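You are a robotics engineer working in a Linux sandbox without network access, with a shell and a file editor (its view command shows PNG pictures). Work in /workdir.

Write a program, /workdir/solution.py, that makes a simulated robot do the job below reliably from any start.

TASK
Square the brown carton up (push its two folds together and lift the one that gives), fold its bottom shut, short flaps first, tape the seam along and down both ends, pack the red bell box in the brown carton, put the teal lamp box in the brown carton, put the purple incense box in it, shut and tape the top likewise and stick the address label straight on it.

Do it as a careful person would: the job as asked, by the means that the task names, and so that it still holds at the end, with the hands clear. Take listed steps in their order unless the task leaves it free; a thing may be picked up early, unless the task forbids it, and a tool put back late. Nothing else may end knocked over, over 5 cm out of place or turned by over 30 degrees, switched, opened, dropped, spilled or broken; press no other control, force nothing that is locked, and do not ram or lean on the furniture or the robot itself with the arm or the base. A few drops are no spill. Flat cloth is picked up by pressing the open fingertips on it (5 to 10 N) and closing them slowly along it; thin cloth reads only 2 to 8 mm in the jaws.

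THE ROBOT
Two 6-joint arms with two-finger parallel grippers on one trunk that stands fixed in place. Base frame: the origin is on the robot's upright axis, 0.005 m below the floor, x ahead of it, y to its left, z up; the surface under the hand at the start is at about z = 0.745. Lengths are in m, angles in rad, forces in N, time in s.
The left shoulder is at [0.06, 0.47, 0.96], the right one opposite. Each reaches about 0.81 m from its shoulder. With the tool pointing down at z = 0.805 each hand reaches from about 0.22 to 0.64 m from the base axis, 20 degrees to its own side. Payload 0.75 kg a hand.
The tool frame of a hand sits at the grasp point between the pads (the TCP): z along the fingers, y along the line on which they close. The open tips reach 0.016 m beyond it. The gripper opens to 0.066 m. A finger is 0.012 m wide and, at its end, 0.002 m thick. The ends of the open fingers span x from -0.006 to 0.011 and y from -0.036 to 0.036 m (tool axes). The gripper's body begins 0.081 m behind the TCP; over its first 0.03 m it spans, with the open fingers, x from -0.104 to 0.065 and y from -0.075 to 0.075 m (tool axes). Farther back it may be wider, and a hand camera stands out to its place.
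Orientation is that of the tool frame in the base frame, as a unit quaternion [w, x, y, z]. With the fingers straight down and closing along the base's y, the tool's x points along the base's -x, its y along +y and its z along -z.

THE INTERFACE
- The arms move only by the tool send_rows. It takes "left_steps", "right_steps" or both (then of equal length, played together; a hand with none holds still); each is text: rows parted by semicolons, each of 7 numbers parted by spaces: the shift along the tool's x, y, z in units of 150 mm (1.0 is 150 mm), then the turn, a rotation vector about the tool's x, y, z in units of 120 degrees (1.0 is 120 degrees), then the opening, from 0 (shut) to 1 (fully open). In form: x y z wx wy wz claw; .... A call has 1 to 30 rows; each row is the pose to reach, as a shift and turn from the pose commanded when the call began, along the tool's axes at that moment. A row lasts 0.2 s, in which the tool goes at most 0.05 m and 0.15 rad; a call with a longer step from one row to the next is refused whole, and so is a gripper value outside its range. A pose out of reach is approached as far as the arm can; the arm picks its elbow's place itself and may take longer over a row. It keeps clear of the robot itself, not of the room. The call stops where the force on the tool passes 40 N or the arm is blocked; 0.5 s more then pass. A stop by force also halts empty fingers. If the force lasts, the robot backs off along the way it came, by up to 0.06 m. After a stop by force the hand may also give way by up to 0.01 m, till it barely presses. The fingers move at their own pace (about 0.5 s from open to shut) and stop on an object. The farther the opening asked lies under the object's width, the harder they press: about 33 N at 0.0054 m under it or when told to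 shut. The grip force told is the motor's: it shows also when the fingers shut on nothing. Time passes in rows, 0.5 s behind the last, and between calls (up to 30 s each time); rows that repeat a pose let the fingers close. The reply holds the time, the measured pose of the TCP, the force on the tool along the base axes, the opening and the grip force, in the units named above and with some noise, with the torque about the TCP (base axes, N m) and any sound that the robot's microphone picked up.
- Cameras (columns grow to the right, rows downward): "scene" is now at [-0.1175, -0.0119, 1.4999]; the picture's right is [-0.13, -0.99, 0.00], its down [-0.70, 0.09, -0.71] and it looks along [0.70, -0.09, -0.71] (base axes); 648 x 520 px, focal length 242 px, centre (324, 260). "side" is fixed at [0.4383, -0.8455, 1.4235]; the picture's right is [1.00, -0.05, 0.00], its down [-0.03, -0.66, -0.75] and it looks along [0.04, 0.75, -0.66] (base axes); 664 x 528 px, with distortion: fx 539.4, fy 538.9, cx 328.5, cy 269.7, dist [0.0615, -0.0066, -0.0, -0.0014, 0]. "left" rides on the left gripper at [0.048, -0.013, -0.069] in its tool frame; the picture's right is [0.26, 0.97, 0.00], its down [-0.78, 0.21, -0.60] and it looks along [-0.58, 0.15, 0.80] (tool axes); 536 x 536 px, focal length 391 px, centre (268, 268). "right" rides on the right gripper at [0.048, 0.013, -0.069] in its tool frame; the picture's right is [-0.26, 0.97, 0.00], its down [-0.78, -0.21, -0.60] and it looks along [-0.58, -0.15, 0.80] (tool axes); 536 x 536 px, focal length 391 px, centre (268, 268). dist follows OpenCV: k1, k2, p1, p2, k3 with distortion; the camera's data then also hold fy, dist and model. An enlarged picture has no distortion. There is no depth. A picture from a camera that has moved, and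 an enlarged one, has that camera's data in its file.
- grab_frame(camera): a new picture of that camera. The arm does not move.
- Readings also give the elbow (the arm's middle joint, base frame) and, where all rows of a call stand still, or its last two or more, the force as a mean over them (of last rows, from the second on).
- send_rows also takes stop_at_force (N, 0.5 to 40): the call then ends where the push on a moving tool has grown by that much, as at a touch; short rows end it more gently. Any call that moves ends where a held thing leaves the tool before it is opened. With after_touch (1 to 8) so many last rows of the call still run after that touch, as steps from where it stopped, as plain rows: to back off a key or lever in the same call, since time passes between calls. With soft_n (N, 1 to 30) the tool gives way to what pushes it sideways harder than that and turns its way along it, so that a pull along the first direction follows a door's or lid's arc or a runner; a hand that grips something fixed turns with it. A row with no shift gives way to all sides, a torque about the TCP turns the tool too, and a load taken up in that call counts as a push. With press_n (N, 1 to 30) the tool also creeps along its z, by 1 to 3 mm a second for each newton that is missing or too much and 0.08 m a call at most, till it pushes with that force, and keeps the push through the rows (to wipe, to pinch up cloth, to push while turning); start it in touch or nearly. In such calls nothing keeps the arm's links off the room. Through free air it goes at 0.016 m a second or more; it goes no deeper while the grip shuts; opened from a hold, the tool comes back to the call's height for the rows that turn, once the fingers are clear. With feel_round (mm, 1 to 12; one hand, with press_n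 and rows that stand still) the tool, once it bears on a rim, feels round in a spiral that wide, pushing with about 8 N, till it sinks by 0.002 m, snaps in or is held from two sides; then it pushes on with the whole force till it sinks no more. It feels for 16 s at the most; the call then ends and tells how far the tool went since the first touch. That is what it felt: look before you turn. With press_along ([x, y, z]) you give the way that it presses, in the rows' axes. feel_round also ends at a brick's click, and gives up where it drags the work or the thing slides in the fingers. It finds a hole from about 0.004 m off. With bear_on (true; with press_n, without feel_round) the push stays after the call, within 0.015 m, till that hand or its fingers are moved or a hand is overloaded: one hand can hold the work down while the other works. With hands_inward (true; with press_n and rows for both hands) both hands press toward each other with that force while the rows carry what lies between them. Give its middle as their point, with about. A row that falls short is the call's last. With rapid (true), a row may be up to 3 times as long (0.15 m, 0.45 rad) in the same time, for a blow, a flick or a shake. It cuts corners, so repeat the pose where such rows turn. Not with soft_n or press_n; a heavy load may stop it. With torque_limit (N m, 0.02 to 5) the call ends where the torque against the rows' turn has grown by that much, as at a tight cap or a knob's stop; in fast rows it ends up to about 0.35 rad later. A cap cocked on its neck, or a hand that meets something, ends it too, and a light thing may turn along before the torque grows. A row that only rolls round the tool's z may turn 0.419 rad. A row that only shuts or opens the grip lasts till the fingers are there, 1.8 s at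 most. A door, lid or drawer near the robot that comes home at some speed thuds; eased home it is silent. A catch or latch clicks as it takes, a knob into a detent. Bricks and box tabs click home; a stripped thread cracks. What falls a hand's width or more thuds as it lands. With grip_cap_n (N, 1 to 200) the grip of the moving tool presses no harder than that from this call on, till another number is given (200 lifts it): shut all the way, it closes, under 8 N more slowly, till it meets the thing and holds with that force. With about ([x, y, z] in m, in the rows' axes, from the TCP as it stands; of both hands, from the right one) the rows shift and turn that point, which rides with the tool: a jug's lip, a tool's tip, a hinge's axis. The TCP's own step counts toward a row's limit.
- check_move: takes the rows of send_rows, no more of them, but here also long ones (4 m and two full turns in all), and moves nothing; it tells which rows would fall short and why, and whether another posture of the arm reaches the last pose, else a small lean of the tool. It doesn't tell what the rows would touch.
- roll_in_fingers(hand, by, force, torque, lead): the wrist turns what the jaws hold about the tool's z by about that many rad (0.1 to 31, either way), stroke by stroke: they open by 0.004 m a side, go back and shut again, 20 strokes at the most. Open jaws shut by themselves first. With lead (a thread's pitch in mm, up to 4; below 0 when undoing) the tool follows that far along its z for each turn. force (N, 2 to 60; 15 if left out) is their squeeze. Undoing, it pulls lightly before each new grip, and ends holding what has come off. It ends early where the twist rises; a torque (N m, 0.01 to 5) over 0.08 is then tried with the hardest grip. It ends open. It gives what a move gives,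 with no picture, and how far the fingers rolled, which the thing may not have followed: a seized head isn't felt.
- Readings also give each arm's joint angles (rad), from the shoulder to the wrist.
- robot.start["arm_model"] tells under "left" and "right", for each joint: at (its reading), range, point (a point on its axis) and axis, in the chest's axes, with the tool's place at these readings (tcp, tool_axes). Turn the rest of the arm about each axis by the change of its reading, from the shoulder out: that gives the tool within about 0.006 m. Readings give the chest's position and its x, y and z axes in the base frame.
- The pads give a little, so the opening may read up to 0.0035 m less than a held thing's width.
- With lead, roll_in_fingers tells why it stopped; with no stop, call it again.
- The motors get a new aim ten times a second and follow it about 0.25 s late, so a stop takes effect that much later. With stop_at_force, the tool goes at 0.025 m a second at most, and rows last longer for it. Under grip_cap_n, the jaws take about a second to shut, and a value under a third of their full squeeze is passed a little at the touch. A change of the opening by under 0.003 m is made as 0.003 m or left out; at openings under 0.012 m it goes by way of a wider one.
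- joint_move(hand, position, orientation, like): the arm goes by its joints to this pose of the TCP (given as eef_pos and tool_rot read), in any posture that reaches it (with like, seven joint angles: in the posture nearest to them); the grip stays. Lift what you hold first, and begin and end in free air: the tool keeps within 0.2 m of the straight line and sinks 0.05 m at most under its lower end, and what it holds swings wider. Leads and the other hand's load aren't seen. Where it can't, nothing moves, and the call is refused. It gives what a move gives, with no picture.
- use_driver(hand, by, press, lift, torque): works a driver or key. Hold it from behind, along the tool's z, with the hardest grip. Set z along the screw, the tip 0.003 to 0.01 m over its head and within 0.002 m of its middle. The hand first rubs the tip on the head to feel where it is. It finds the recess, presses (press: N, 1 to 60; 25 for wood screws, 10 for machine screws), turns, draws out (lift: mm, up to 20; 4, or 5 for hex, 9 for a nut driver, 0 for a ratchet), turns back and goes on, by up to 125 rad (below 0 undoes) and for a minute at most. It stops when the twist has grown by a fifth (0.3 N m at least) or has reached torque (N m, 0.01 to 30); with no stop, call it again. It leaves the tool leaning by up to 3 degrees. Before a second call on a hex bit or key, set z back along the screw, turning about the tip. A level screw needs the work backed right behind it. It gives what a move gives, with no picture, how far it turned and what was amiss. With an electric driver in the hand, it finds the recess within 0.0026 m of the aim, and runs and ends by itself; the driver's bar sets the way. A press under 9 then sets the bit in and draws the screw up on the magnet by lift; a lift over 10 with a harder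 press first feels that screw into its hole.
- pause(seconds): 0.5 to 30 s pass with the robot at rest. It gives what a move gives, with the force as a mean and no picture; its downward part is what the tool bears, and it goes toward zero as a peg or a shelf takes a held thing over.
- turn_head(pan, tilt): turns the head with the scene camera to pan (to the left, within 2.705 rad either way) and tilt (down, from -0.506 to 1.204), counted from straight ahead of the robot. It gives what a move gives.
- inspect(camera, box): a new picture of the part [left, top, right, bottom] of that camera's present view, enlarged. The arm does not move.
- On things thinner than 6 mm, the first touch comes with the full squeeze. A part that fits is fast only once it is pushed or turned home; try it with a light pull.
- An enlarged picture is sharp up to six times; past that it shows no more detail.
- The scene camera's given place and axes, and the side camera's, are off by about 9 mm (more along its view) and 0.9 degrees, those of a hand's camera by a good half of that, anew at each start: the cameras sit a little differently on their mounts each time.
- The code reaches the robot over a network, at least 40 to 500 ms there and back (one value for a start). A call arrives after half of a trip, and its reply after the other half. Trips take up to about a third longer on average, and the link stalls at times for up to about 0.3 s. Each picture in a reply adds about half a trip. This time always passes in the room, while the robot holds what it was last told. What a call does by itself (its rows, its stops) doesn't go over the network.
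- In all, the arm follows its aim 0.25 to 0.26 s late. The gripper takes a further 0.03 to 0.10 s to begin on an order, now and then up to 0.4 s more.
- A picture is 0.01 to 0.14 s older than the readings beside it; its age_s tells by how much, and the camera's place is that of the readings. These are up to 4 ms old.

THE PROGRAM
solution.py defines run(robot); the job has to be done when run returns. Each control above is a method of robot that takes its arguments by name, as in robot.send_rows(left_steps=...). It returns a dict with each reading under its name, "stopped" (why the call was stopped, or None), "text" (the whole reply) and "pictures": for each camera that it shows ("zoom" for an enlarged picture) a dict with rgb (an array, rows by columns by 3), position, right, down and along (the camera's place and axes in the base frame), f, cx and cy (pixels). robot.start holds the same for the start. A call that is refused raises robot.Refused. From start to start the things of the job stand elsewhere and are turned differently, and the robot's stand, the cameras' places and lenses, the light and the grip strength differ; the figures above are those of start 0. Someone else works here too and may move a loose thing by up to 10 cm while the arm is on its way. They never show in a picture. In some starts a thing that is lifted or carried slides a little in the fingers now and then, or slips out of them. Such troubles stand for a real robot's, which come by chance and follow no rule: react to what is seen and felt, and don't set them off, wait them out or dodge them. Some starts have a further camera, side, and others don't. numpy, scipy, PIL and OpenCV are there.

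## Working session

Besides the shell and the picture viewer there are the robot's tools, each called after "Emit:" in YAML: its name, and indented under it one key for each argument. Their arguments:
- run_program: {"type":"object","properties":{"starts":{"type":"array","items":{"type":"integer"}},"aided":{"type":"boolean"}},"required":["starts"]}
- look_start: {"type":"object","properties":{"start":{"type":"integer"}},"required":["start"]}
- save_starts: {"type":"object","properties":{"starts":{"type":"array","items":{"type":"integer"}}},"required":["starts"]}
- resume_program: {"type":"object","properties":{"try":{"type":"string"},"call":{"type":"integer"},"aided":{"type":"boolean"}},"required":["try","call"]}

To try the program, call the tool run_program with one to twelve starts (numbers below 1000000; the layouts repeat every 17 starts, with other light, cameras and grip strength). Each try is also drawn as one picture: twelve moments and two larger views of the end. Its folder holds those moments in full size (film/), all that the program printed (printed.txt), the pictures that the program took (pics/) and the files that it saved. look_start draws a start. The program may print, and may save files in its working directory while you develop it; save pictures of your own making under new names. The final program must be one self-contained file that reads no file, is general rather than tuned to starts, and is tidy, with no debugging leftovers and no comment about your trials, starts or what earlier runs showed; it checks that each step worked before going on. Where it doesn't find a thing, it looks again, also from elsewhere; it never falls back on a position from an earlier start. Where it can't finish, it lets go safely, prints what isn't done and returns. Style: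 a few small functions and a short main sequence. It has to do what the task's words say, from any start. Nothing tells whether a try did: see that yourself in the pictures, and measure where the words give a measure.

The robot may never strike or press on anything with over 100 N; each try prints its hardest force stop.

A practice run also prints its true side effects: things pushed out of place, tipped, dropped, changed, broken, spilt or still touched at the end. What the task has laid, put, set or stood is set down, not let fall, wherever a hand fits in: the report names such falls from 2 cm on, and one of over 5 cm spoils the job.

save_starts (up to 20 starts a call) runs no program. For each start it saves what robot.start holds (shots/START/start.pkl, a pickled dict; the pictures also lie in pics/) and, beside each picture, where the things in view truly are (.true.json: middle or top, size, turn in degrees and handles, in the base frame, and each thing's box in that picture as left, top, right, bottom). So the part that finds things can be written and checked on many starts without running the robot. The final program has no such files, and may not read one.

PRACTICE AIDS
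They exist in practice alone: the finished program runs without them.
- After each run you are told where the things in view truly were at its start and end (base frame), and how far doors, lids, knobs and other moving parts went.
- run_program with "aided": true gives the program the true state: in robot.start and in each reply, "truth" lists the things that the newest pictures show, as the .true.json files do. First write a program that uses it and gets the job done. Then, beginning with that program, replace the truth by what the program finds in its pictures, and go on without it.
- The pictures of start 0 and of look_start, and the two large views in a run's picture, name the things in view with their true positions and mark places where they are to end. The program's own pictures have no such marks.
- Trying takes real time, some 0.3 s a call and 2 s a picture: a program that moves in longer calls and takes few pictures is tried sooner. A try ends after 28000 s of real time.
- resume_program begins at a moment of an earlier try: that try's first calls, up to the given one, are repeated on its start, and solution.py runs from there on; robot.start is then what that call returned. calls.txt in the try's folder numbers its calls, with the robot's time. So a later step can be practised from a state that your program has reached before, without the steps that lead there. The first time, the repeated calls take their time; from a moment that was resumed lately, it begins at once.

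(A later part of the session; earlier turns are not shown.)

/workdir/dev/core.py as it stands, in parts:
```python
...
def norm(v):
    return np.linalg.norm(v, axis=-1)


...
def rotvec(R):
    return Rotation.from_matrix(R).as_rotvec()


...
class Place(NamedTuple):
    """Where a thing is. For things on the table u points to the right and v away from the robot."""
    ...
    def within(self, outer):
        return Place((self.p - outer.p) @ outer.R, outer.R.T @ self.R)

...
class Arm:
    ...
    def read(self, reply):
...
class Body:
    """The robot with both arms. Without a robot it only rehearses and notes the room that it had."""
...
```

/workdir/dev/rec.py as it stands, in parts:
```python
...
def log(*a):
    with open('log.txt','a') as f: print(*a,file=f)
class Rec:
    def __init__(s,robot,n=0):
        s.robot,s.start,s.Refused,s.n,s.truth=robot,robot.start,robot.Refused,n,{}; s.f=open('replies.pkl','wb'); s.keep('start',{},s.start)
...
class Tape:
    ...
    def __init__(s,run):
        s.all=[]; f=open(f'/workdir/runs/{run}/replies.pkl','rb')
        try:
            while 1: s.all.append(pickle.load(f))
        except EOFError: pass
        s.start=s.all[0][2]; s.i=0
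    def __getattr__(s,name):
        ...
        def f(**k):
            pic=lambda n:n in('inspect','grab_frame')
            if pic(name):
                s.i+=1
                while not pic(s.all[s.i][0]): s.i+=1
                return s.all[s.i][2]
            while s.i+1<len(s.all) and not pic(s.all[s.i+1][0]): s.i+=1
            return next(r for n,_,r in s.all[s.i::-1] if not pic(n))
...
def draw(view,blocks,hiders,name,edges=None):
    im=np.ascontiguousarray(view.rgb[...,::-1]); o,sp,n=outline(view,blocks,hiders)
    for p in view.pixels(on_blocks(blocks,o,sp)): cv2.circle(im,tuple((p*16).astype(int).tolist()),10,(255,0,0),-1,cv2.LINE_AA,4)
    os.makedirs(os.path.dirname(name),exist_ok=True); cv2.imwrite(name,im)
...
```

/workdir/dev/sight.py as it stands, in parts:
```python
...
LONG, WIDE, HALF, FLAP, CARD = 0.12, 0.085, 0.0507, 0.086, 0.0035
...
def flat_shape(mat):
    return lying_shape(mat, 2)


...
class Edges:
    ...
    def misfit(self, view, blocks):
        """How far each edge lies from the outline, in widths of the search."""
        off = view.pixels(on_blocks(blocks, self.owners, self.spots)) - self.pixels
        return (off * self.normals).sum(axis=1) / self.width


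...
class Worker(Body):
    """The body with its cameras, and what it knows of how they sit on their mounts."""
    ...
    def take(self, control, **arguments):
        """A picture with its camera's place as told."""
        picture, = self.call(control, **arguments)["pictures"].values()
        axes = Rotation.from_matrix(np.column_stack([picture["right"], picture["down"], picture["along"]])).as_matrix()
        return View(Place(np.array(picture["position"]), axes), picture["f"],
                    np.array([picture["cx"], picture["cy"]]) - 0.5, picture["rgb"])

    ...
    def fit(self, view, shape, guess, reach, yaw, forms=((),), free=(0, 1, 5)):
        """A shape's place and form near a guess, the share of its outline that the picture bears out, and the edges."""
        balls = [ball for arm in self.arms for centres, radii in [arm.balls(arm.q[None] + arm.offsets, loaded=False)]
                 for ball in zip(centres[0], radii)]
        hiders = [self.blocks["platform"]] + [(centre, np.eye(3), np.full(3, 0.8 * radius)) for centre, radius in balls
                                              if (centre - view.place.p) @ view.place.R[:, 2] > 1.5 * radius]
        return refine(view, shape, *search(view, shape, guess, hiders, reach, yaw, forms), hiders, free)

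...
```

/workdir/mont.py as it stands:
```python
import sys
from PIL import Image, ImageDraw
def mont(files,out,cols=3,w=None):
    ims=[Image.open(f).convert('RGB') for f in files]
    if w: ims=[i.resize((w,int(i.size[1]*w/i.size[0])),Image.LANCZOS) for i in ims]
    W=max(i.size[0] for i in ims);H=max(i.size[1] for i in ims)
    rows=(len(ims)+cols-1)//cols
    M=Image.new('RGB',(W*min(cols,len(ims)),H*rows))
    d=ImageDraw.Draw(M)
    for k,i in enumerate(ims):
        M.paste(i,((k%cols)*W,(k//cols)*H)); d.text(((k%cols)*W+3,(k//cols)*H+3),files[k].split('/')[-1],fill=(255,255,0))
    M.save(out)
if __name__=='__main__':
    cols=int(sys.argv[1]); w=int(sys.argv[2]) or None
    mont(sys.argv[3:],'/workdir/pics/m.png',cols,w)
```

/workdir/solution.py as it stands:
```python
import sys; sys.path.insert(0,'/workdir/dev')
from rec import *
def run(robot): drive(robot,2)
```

```bash
cd /workdir && sed -i 's/drive(robot,0)/drive(robot,2)/' solution.py && cat > show.sh <<'E'
#!/bin/bash
# show.sh N : logs of the last N runs
cd /workdir; for d in $(ls -d runs/* | tail -${1:-1}); do echo "#### $d"; cat $d/log.txt | grep -v "${2:-^$}" | cut -c1-300 | sed 's/  */ /g'; done
E
```

```text
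(no output)
```

Emit:
run_program:
  starts: [1,2,6]
  aided: true

```text
start 1: the program ran to its end; ended at 307 s after 108 calls; force stops 1, the hardest at 45 N; side effects: carton right is still touched; carton back is still touched; picture: runs/069_start1/film.png
truly, at the start (base frame, m): brown carton middle [0.416, -0.099, 0.747], turned -95.0 degrees; red bell box middle [0.521, 0.23, 0.794], turned -94.0 degrees; brown carton inside top [0.371, -0.096, 0.833], turned -95.0 degrees; teal lamp box middle [0.514, 0.13, 0.787], turned -94.0 degrees; purple incense box middle [0.603, 0.174, 0.775], turned -94.0 degrees; address label middle [0.378, 0.19, 0.832], turned -94.0 degrees; brown carton front bottom flap middle [0.322, -0.092, 0.747], turned to 0.0 degrees (shut 90.0, open 0.0); brown carton left bottom flap middle [0.329, -0.057, 0.754], turned to 0.0 degrees (shut 90.0, open 0.0); brown carton left wall middle [0.418, -0.064, 0.754], turned to 2.0 degrees (shut 90.0, open 0.0); brown carton back bottom flap middle [0.308, -0.261, 0.757], turned to 0.0 degrees (shut 90.0, open 0.0); label feeder middle [0.404, 0.188, 0.794], turned -94.0 degrees; brown carton back wall middle [0.402, -0.268, 0.757], turned to 178.0 degrees (shut 90.0, open 0.0); brown carton right bottom flap middle [0.309, -0.296, 0.75], turned to -0.0 degrees (shut 90.0, open 0.0); brown carton right wall middle [0.399, -0.304, 0.75], turned to 2.0 degrees (shut 90.0, open 0.0); brown carton left top flap middle [0.508, -0.071, 0.754], turned to 0.0 degrees (shut 90.0, open 0.0); brown carton front top flap middle [0.509, -0.107, 0.747], turned to 0.0 degrees (shut 90.0, open 0.0)
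truly, at the end (base frame, m): brown carton middle [0.401, -0.29, 0.747], turned -93.0 degrees; red bell box middle [0.521, 0.23, 0.794], turned -94.0 degrees; brown carton inside top [0.357, -0.287, 0.833], turned -93.0 degrees; teal lamp box middle [0.514, 0.13, 0.787], turned -94.0 degrees; purple incense box middle [0.603, 0.174, 0.775], turned -94.0 degrees; address label middle [0.378, 0.19, 0.832], turned -94.0 degrees; brown carton back wall middle [0.402, -0.275, 0.92], turned to 85.1 degrees (shut 90.0, open 0.0); brown carton right wall middle [0.395, -0.404, 0.834], turned to 94.9 degrees (shut 90.0, open 0.0); brown carton back bottom flap middle [0.309, -0.27, 0.921], turned to -1.2 degrees (shut 90.0, open 0.0); brown carton right bottom flap middle [0.305, -0.399, 0.833], turned to -0.0 degrees (shut 90.0, open 0.0); brown carton back top flap middle [0.496, -0.281, 0.92], turned to 0.0 degrees (shut 90.0, open 0.0); brown carton left wall middle [0.409, -0.161, 0.833], turned to 94.9 degrees (shut 90.0, open 0.0); brown carton right top flap middle [0.484, -0.408, 0.833], turned to 2.7 degrees (shut 90.0, open 0.0); brown carton left bottom flap middle [0.319, -0.157, 0.833], turned to 1.2 degrees (shut 90.0, open 0.0); brown carton left top flap middle [0.499, -0.167, 0.833], turned to -0.0 degrees (shut 90.0, open 0.0); label feeder middle [0.404, 0.188, 0.794], turned -94.0 degrees
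truly, parts that move: brown carton front bottom flap turns from 90 (shut) to 0 (open) degrees: 0 at the start, 0 to 0.6 on the way, 0.6 at the end; brown carton left bottom flap turns from 90 (shut) to 0 (open) degrees: 0 at the start, 0 to 4.5 on the way, 1.2 at the end; brown carton left wall turns from 90 (shut) to 0 (open) degrees: 2 at the start, 2 to 135 on the way, 94.9 at the end; brown carton back bottom flap turns from 90 (shut) to 0 (open) degrees: 0 at the start, -1.8 to 0 on the way, -1.2 at the end; brown carton back wall turns from 90 (shut) to 0 (open) degrees: 178 at the start, 45 to 178 on the way, 85.1 at the end; brown carton right bottom flap turns from 90 (shut) to 0 (open) degrees: -0 at the start, -0 to -0 on the way, -0 at the end; brown carton right wall turns from 90 (shut) to 0 (open) degrees: 2 at the start, 2 to 135 on the way, 94.9 at the end; brown carton left top flap turns from 90 (shut) to 0 (open) degrees: 0 at the start, 0 to 0 on the way, -0 at the end

start 2: the program ran to its end; ended at 222 s after 92 calls; force stops 1, the hardest at 40 N; side effects: carton is still touched; carton right is still touched; carton back is still touched; picture: runs/069_start2/film.png
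truly, at the start (base frame, m): brown carton middle [0.491, -0.129, 0.747], turned -85.0 degrees; red bell box middle [0.504, 0.203, 0.794], turned -81.0 degrees; brown carton inside top [0.447, -0.132, 0.833], turned -85.0 degrees; teal lamp box middle [0.521, 0.104, 0.787], turned -81.0 degrees; purple incense box middle [0.596, 0.167, 0.775], turned -81.0 degrees; address label middle [0.374, 0.131, 0.832], turned -81.0 degrees; label feeder middle [0.4, 0.135, 0.794], turned -81.0 degrees; order board middle [0.468, 0.146, 0.751], turned -81.0 degrees; brown carton left bottom flap middle [0.398, -0.101, 0.754], turned to 0.0 degrees (shut 90.0, open 0.0); brown carton front bottom flap middle [0.397, -0.136, 0.747], turned to 0.0 degrees (shut 90.0, open 0.0); brown carton left wall middle [0.488, -0.094, 0.754], turned to 2.0 degrees (shut 90.0, open 0.0); brown carton back bottom flap middle [0.411, -0.306, 0.757], turned to 0.0 degrees (shut 90.0, open 0.0); brown carton right bottom flap middle [0.418, -0.34, 0.75], turned to -0.0 degrees (shut 90.0, open 0.0); brown carton left top flap middle [0.578, -0.087, 0.754], turned to 0.0 degrees (shut 90.0, open 0.0); brown carton back wall middle [0.505, -0.298, 0.757], turned to 178.0 degrees (shut 90.0, open 0.0)
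truly, at the end (base frame, m): brown carton middle [0.505, -0.149, 0.805], turned -83.0 degrees; red bell box middle [0.504, 0.203, 0.794], turned -81.0 degrees; brown carton inside top [0.457, -0.113, 0.881], turned -83.0 degrees; teal lamp box middle [0.521, 0.104, 0.787], turned -81.0 degrees; purple incense box middle [0.596, 0.167, 0.775], turned -81.0 degrees; address label middle [0.374, 0.131, 0.832], turned -81.0 degrees; brown carton right wall middle [0.526, -0.314, 0.923], turned to 16.6 degrees (shut 90.0, open 0.0); brown carton back wall middle [0.521, -0.266, 0.929], turned to 163.4 degrees (shut 90.0, open 0.0); brown carton right bottom flap middle [0.437, -0.324, 0.924], turned to -0.0 degrees (shut 90.0, open 0.0); brown carton left wall middle [0.5, -0.102, 0.811], turned to 16.6 degrees (shut 90.0, open 0.0); brown carton back bottom flap middle [0.427, -0.277, 0.93], turned to 0.0 degrees (shut 90.0, open 0.0); brown carton left bottom flap middle [0.411, -0.112, 0.812], turned to 0.0 degrees (shut 90.0, open 0.0); brown carton front bottom flap middle [0.412, -0.16, 0.806], turned to 0.0 degrees (shut 90.0, open 0.0); brown carton right top flap middle [0.615, -0.303, 0.922], turned to -0.0 degrees (shut 90.0, open 0.0); brown carton back top flap middle [0.614, -0.255, 0.928], turned to 0.0 degrees (shut 90.0, open 0.0); brown carton left top flap middle [0.589, -0.092, 0.809], turned to 0.0 degrees (shut 90.0, open 0.0)
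truly, parts that move: brown carton left bottom flap turns from 90 (shut) to 0 (open) degrees: 0 at the start, 0 to 0 on the way, 0 at the end; brown carton front bottom flap turns from 90 (shut) to 0 (open) degrees: 0 at the start, 0 to 0 on the way, 0 at the end; brown carton left wall turns from 90 (shut) to 0 (open) degrees: 2 at the start, 2 to 16.7 on the way, 16.6 at the end; brown carton back bottom flap turns from 90 (shut) to 0 (open) degrees: 0 at the start, 0 to 0 on the way, 0 at the end; brown carton right bottom flap turns from 90 (shut) to 0 (open) degrees: -0 at the start, -0 to -0 on the way, -0 at the end; brown carton left top flap turns from 90 (shut) to 0 (open) degrees: 0 at the start, 0 to 0 on the way, 0 at the end; brown carton back wall turns from 90 (shut) to 0 (open) degrees: 178 at the start, 163.3 to 178 on the way, 163.4 at the end; brown carton right wall turns from 90 (shut) to 0 (open) degrees: 2 at the start, 2 to 16.7 on the way, 16.6 at the end

start 6: the program ran to its end; ended at 241 s after 98 calls; force stops 1, the hardest at 40 N; side effects: carton is still touched; carton back is still touched; carton right is still touched; picture: runs/069_start6/film.png
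truly, at the start (base frame, m): brown carton middle [0.436, -0.104, 0.739], turned -94.0 degrees; red bell box middle [0.556, 0.175, 0.787], turned -97.0 degrees; brown carton inside top [0.392, -0.101, 0.826], turned -94.0 degrees; teal lamp box middle [0.545, 0.076, 0.779], turned -97.0 degrees; purple incense box middle [0.635, 0.115, 0.767], turned -97.0 degrees; address label middle [0.411, 0.141, 0.824], turned -97.0 degrees; brown carton front bottom flap middle [0.343, -0.098, 0.739], turned to 0.0 degrees (shut 90.0, open 0.0); brown carton left bottom flap middle [0.349, -0.063, 0.746], turned to 0.0 degrees (shut 90.0, open 0.0); brown carton left wall middle [0.439, -0.069, 0.746], turned to 2.0 degrees (shut 90.0, open 0.0); brown carton back bottom flap middle [0.331, -0.267, 0.749], turned to 0.0 degrees (shut 90.0, open 0.0); brown carton back wall middle [0.425, -0.274, 0.749], turned to 178.0 degrees (shut 90.0, open 0.0); label feeder middle [0.437, 0.138, 0.787], turned -97.0 degrees; brown carton front top flap middle [0.53, -0.111, 0.739], turned to 0.0 degrees (shut 90.0, open 0.0); brown carton left top flap middle [0.528, -0.075, 0.746], turned to 0.0 degrees (shut 90.0, open 0.0); brown carton back top flap middle [0.518, -0.28, 0.749], turned to 0.0 degrees (shut 90.0, open 0.0); order board middle [0.506, 0.13, 0.743], turned -97.0 degrees
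truly, at the end (base frame, m): brown carton middle [0.436, -0.143, 0.796], turned -91.0 degrees; red bell box middle [0.557, 0.176, 0.787], turned -97.0 degrees; brown carton inside top [0.392, -0.101, 0.872], turned -91.0 degrees; teal lamp box middle [0.545, 0.077, 0.779], turned -97.0 degrees; purple incense box middle [0.635, 0.116, 0.767], turned -97.0 degrees; address label middle [0.412, 0.143, 0.824], turned -96.0 degrees; brown carton back wall middle [0.434, -0.251, 0.929], turned to 158.6 degrees (shut 90.0, open 0.0); brown carton left wall middle [0.436, -0.089, 0.807], turned to 21.4 degrees (shut 90.0, open 0.0); brown carton right bottom flap middle [0.343, -0.302, 0.918], turned to -0.0 degrees (shut 90.0, open 0.0); brown carton left bottom flap middle [0.346, -0.088, 0.807], turned to 0.0 degrees (shut 90.0, open 0.0); brown carton back bottom flap middle [0.34, -0.249, 0.929], turned to 0.0 degrees (shut 90.0, open 0.0); brown carton front bottom flap middle [0.342, -0.141, 0.796], turned to 0.0 degrees (shut 90.0, open 0.0); brown carton back top flap middle [0.528, -0.252, 0.929], turned to 0.0 degrees (shut 90.0, open 0.0); brown carton left top flap middle [0.526, -0.091, 0.807], turned to 0.0 degrees (shut 90.0, open 0.0); brown carton front top flap middle [0.529, -0.144, 0.796], turned to 0.3 degrees (shut 90.0, open 0.0); label feeder middle [0.437, 0.14, 0.787], turned -96.0 degrees
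truly, parts that move: brown carton front bottom flap turns from 90 (shut) to 0 (open) degrees: 0 at the start, 0 to 0 on the way, 0 at the end; brown carton left bottom flap turns from 90 (shut) to 0 (open) degrees: 0 at the start, 0 to 0 on the way, 0 at the end; brown carton left wall turns from 90 (shut) to 0 (open) degrees: 2 at the start, 2 to 23.3 on the way, 21.4 at the end; brown carton back bottom flap turns from 90 (shut) to 0 (open) degrees: 0 at the start, 0 to 0 on the way, 0 at the end; brown carton back wall turns from 90 (shut) to 0 (open) degrees: 178 at the start, 156.7 to 178 on the way, 158.6 at the end; brown carton front top flap turns from 90 (shut) to 0 (open) degrees: 0 at the start, 0 to 0.3 on the way, 0.3 at the end; brown carton left top flap turns from 90 (shut) to 0 (open) degrees: 0 at the start, 0 to 0 on the way, 0 at the end; brown carton back top flap turns from 90 (shut) to 0 (open) degrees: 0 at the start, 0 to 0 on the way, 0 at the end
```

```bash
cd /workdir; ./show.sh 3
```

```text
#### runs/069_start1
== 0 survey call 4 t=1
[11] teal lamp box [0.74] moved[-83 -14] -5 0.06 err[-28 3] -1 
[12] order board [0.7] moved[1 4] 2 
[13] flat carton [0.66] moved[ 5 -3] -1 err[-20 7] 1 0 
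[77] order board [0.77] moved[-2 18] 0 
[78] tape gun [0.6] moved[-2 -1] 4 err[16 9] -2 
[79] red bell box [0.51] moved[-47 -42] -2 0.075 err[-12 1] -1 
[80] teal lamp box [0.59] moved[ 50 -40] -1 0.06 err[-8 4] -0 
[96] purple incense box [0.48, 0.46, 0.48, 0.6] moved[-1 49] 0 0.036 err[-6 6] 1 
 [ 1. 0.3 -0.4 -0.5 2.3 -3.5] [-0.1 -0. 0. 2. -1.6 2.8]
== 1 square call 96 t=245
 chose push_open (0, 0) room -1 cpu 2
[101] flat carton [0.77] moved[ 0 -2] 0 err[-1 5] 1 0 lw=2
[108] push_open:106: stopped in row 25 (right hand): the force on the tool passed its limit at 45 N (the readings are from after the stop); the commanded pose is now the measured one
FAILED Failed('a hand was stopped on its way') send:439 < follow:408 < move:392 < go:395 < push_open:106 < best:311 < square:113 [0.401, -0.29, 0.747] y-93.0 t0 lw=95 rtf=3
#### runs/069_start2
== 0 survey call 4 t=1
[11] teal lamp box [0.61] moved[-56 7] 9 0.06 err[-14 2] 0 
[12] order board [0.83] moved[ 0 -1] 0 
[13] flat carton [0.84] moved[ 1 13] -4 err[-11 1] 0 0 
[80] order board [0.83] moved[-2 10] 0 
[81] tape gun [0.61] moved[-4 -2] -2 err[17 7] -1 
[82] red bell box [0.55] moved[-47 -39] 8 0.075 err[-6 1] 8 
[83] teal lamp box [0.64] moved[ 47 -38] -2 0.06 err[-7 8] -2 
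[84] purple incense box [0.6] moved[ 0 49] 0 0.036 err[-4 6] 1 
 [ 0.5 -0. 0.3 0.6 1.6 -2.4] [ 0.4 -0.2 0.1 0.8 -0.7 2.3]
== 1 square call 84 t=176
 chose push_open (0, 0) room 5 cpu 2
[89] flat carton [0.89] moved[0 0] 0 err[-1 5] 0 0 lw=2
[92] push_open:104: stopped in row 26 (right hand): the force on the tool passed its limit at 40 N (the readings are from after the stop); the commanded pose is now the measured one
FAILED Failed('a hand was stopped on its way') send:439 < follow:408 < move:392 < together:398 < push_open:104 < best:311 < square:113 [0.505, -0.149, 0.805] y-83.0 t29 lw=17
#### runs/069_start6
== 0 survey call 4 t=1
[11] teal lamp box [0.71] moved[-19 45] -8 0.06 err[ 0 -7] -1 
[12] order board [0.7] moved[2 2] 2 
[13] flat carton [0.58] moved[-33 -12] 3 err[ 0 -8] -0 0 
[78] order board [0.73] moved[-5 9] 0 
[79] tape gun [0.68] moved[92 -3] 3 err[20 -3] -1 
[88] red bell box [0.44, 0.46, 0.7] moved[-50 -39] -2 0.075 err[11 -3] -1 
[89] teal lamp box [0.77] moved[ 50 -39] 0 0.06 err[10 -3] 1 
[90] purple incense box [0.68] moved[ 0 44] -0 0.036 err[ 8 -2] 0 
 [ 1.3 -0.4 0. -4.7 -2.4 -0.3] [-0.6 0.1 -0.2 0.5 -1.7 2.3]
== 1 square call 90 t=204
 chose push_open (0.01, 0) room -2 cpu 2
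[95] flat carton [0.76] moved[0 0] -0 err[ 9 -3] -0 0 lw=2
[98] push_open:104: stopped in row 23 (right hand): the force on the tool passed its limit at 40 N (the readings are from after the stop); the commanded pose is now the measured one
FAILED Failed('a hand was stopped on its way') send:439 < follow:408 < move:392 < together:398 < push_open:104 < best:311 < square:113 [0.436, -0.143, 0.796] y-91.0 t28 lw=22
```

```bash
cd /workdir && for s in 1 2 6; do grep push_open runs/069_start$s/trace.txt | cut -c1-200; done; python3 - <<'E'
import sys; sys.path.insert(0,'/workdir/dev')
from rec import *
T=Tape('069_start2')
for n in range(88,93):
    name,k,r=T.all[n]
    if 'left_eef_pos' in r: print(n,len(k.get('left_steps','').split(';')),r['left_eef_pos'],r['right_eef_pos'])
for s in (1,2,6):
    r=Tape(f'069_start{s}').start; print(r['chest position'],r['chest axes'],{c:(p['f'],p['cx'],p['rgb'].shape,[k for k in p if k in('dist','fy','model')]) for c,p in r['pictures'].items()},r['arm_model']['left']['joints'][0] if 'joints' in r['arm_model']['left'] else '')
E
```

```text
102 270 push_open:104 | l F[2 3 4] w66 | r F[ 4 -6 -7] w66 [0.419, -0.111, 0.761] y-95.0 t7 lw=2
103 276 push_open:104 | l F[-1 15 15] w66 | r F[ -1 -16  -8] w66 [0.421, -0.136, 0.75] y-96.0 t2 lw=51
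104 283 push_open:104 | l F[ 3 14 12] w65 | r F[4 3 9] w65 [0.409, -0.228, 0.747] y-96.0 t0 lw=127
105 286 push_open:104 | l F[ 4 16 11] w62 | r F[ -2 -10  33] w66 [0.407, -0.238, 0.748] y-95.0 t1 lbf=4 lw=135
106 294 push_open:105 | l F[ 4 15 11] w62 | r F[ -3 -11  30] w66 [0.408, -0.238, 0.747] y-95.0 t0 bbf=-2 lbf=4 lw=135
107 301 push_open:106 | l F[ 1 17 15] w65 | r F[12  4 -3] w66 [0.401, -0.284, 0.748] y-93.0 t0 lw=117
108 307 push_open:106 | l F[0 0 1] w65 | r F[-1  0  6] w65 [0.401, -0.29, 0.747] y-93.0 t0 lw=95 rtf=3
90 210 push_open:104 | l F[ 9 -5  0] w66 | r F[-2 -6 -8] w66 [0.5, -0.138, 0.763] y-87.0 t7 lw=2
91 216 push_open:104 | l F[ 0  3 10] w66 | r F[-1 -2 -7] w66 [0.502, -0.151, 0.804] y-85.0 t28 lw=2
92 222 push_open:104 | l F[0 1 2] w66 | r F[ 3 -3  1] w66 [0.505, -0.149, 0.805] y-83.0 t29 lw=17
96 229 push_open:104 | l F[ 0 -5 11] w66 | r F[  7 -14  -7] w66 [0.436, -0.129, 0.761] y-94.0 t5 lw=2
97 236 push_open:104 | l F[-2 -2 10] w66 | r F[ 0 -1 -8] w66 [0.43, -0.152, 0.778] y-93.0 t19 lw=23
98 241 push_open:104 | l F[-1  2  1] w66 | r F[3 0 0] w66 [0.436, -0.143, 0.796] y-91.0 t28 lw=22
88 1 [0.4504, -0.0361, 0.8094] [0.4881, -0.4043, 0.8119]
90 30 [0.4597, -0.0428, 0.7846] [0.4877, -0.4007, 0.8299]
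91 30 [0.4566, -0.0505, 0.7824] [0.4827, -0.3498, 0.9195]
92 30 [0.4569, -0.0505, 0.7827] [0.4952, -0.3123, 0.9353]
[-0.0001, -0.0, 0.96] [[1.0, 0.0, 0.0], [0.0, 1.0, 0.0], [0.0, 0.0, 1.0]] {'scene': (266.5, 324.0, (520, 648, 3), []), 'right': (391.3, 268.0, (536, 536, 3), []), 'left': (391.3, 268.0, (536, 536, 3), []), 'side': (575.8, 328.5, (528, 664, 3), ['fy', 'dist', 'model'])} 
[-0.0003, 0.0001, 0.9599] [[1.0, 0.0, 0.0], [0.0, 1.0, 0.0], [0.0, 0.0, 1.0]] {'scene': (259.7, 324.0, (520, 648, 3), []), 'right': (391.3, 268.0, (536, 536, 3), []), 'left': (391.3, 268.0, (536, 536, 3), []), 'side': (706.5, 328.5, (528, 664, 3), ['fy', 'dist', 'model'])} 
[-0.0001, 0.0001, 0.96] [[1.0, 0.0002, 0.0], [-0.0002, 1.0, 0.0], [0.0, 0.0, 1.0]] {'scene': (247.0, 324.0, (520, 648, 3), []), 'right': (391.3, 268.0, (536, 536, 3), []), 'left': (391.3, 268.0, (536, 536, 3), []), 'side': (575.2, 328.5, (528, 664, 3), ['fy', 'dist', 'model'])} 
```

```bash
cd /tmp/w && cat > c1.py <<'E'
import sys; sys.path.insert(0,'/workdir/dev')
from rec import *
def load(run):
    T=Tape(run); b=Worker.__new__(Worker); Body.__init__(b,T); out=[]; tr={}; b.lenses={}
    for name,k,r in T.all[:80]:
        for t in r.get('truth') or []: tr.setdefault(t['name'],t)
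        if 'left_eef_pos' in r: b.left.read(r); b.right.read(r)
        if name in('grab_frame','inspect'):
            b.robot=type('R',(),{name:staticmethod(lambda **k:r)}); v=b.take(name,**k)
            if k['camera']=='scene': out.append(('scene',None,v)); continue
            a=getattr(b,k['camera']); L=v.place.within(a.told); b.lenses.setdefault(a.name,L); d=L.within(b.lenses[a.name])
            if norm(d.p)>3e-4: print('lens differs',d.p)
            out.append((a.name,a.q.copy(),v,b.left.q.copy(),b.right.q.copy()))
    return b,out,tr
if __name__=='__main__':
  for run in sys.argv[1:]:
    b,out,tr=load(run); c=tr['brown carton']; d=np.subtract(tr['brown carton right wall']['centre'],c['centre']); print(run,c['centre'],np.degrees(np.arctan2(d[1],d[0])),tr['brown carton back wall']['centre'],tr['brown carton left wall']['now'])
    mat=Place(np.array(c['centre'])-.00175*Z,rot(Z,np.degrees(np.arctan2(d[1],d[0])))); i=0
    for cam,q,v,*qs in out[3:]:
        if cam=='scene': continue
        b.left.q,b.right.q=qs
        (P,),share,e=b.fit(v,flat_shape,mat,.06,9,free=range(6)); d=P.within(mat); i+=1
        print(cam,round(share,2),(d.at(WIDE,0)*1000-[85,0,0]).round(),np.degrees(rotvec(d.R)).round(1),np.median(np.abs(e.misfit(v,flat_shape(P)))).round(2)); draw(v,flat_shape(P),[],f'p/{i:02d}.png')
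E
rm -rf p; python3 c1.py 069_start2; cd /workdir; python3 mont.py 4 420 /tmp/w/p/0[1-6].png /tmp/w/p/1[0-5].png
```

```text
lens differs [-0.0005  0.      0.0001]
lens differs [-0.0001  0.0004  0.0003]
lens differs [-0.      0.0002  0.0004]
lens differs [ 0.0002 -0.0003  0.0002]
lens differs [0.0001 0.0003 0.0002]
069_start2 [0.491, -0.129, 0.747] -85.51539399045538 [0.505, -0.298, 0.757] 2.0
right 0.95 [10. 11. -4.] [ 0.9 -2.6  1.7] 0.15
right 0.94 [13.  6. -1.] [-0.6 -2.2  0.9] 0.25
right 0.81 [ 7. 12. -6.] [ 0.7 -3.   1. ] 0.35
right 0.68 [ 8. 13. -0.] [-1.8  1.5  3.5] 0.29
right 0.8 [-3. 18. -2.] [ 0.5 -1.4  2.8] 0.24
right 0.83 [-10.   7.  -3.] [ 1.6 -1.7  1.9] 0.39
right 0.91 [ -2.  -1. -11.] [ 0.9 -0.3  2.5] 0.15
right 0.92 [-6. 11. -5.] [ 1.2 -2.2  2.5] 0.35
right 0.95 [ 8. 12. -4.] [ 0.6 -1.9  2.2] 0.25
left 0.82 [-5. 18. 12.] [ 2.9 -0.9  1. ] 0.16
left 0.71 [20. 19. -2.] [ 3.9 -0.9 -0.2] 0.53
left 0.85 [-15.  14.  15.] [2.7 0.2 1.2] 0.34
left 0.96 [-25.  -2.   6.] [1.  2.4 0.2] 0.18
left 0.86 [-22. -15.  -3.] [ 0.5  2.1 -1.5] 0.17
left 0.9 [  2. -27.  -1.] [-1.3  1.2 -2.4] 0.31
left 0.88 [-14. -12.   0.] [ 0.6  1.9 -1. ] 0.19
left 0.96 [ -6. -13.   8.] [ 0.9  0.9 -1.7] 0.11
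left 0.84 [-5. -9. 11.] [ 1.6 -0.2 -1.7] 0.16
```

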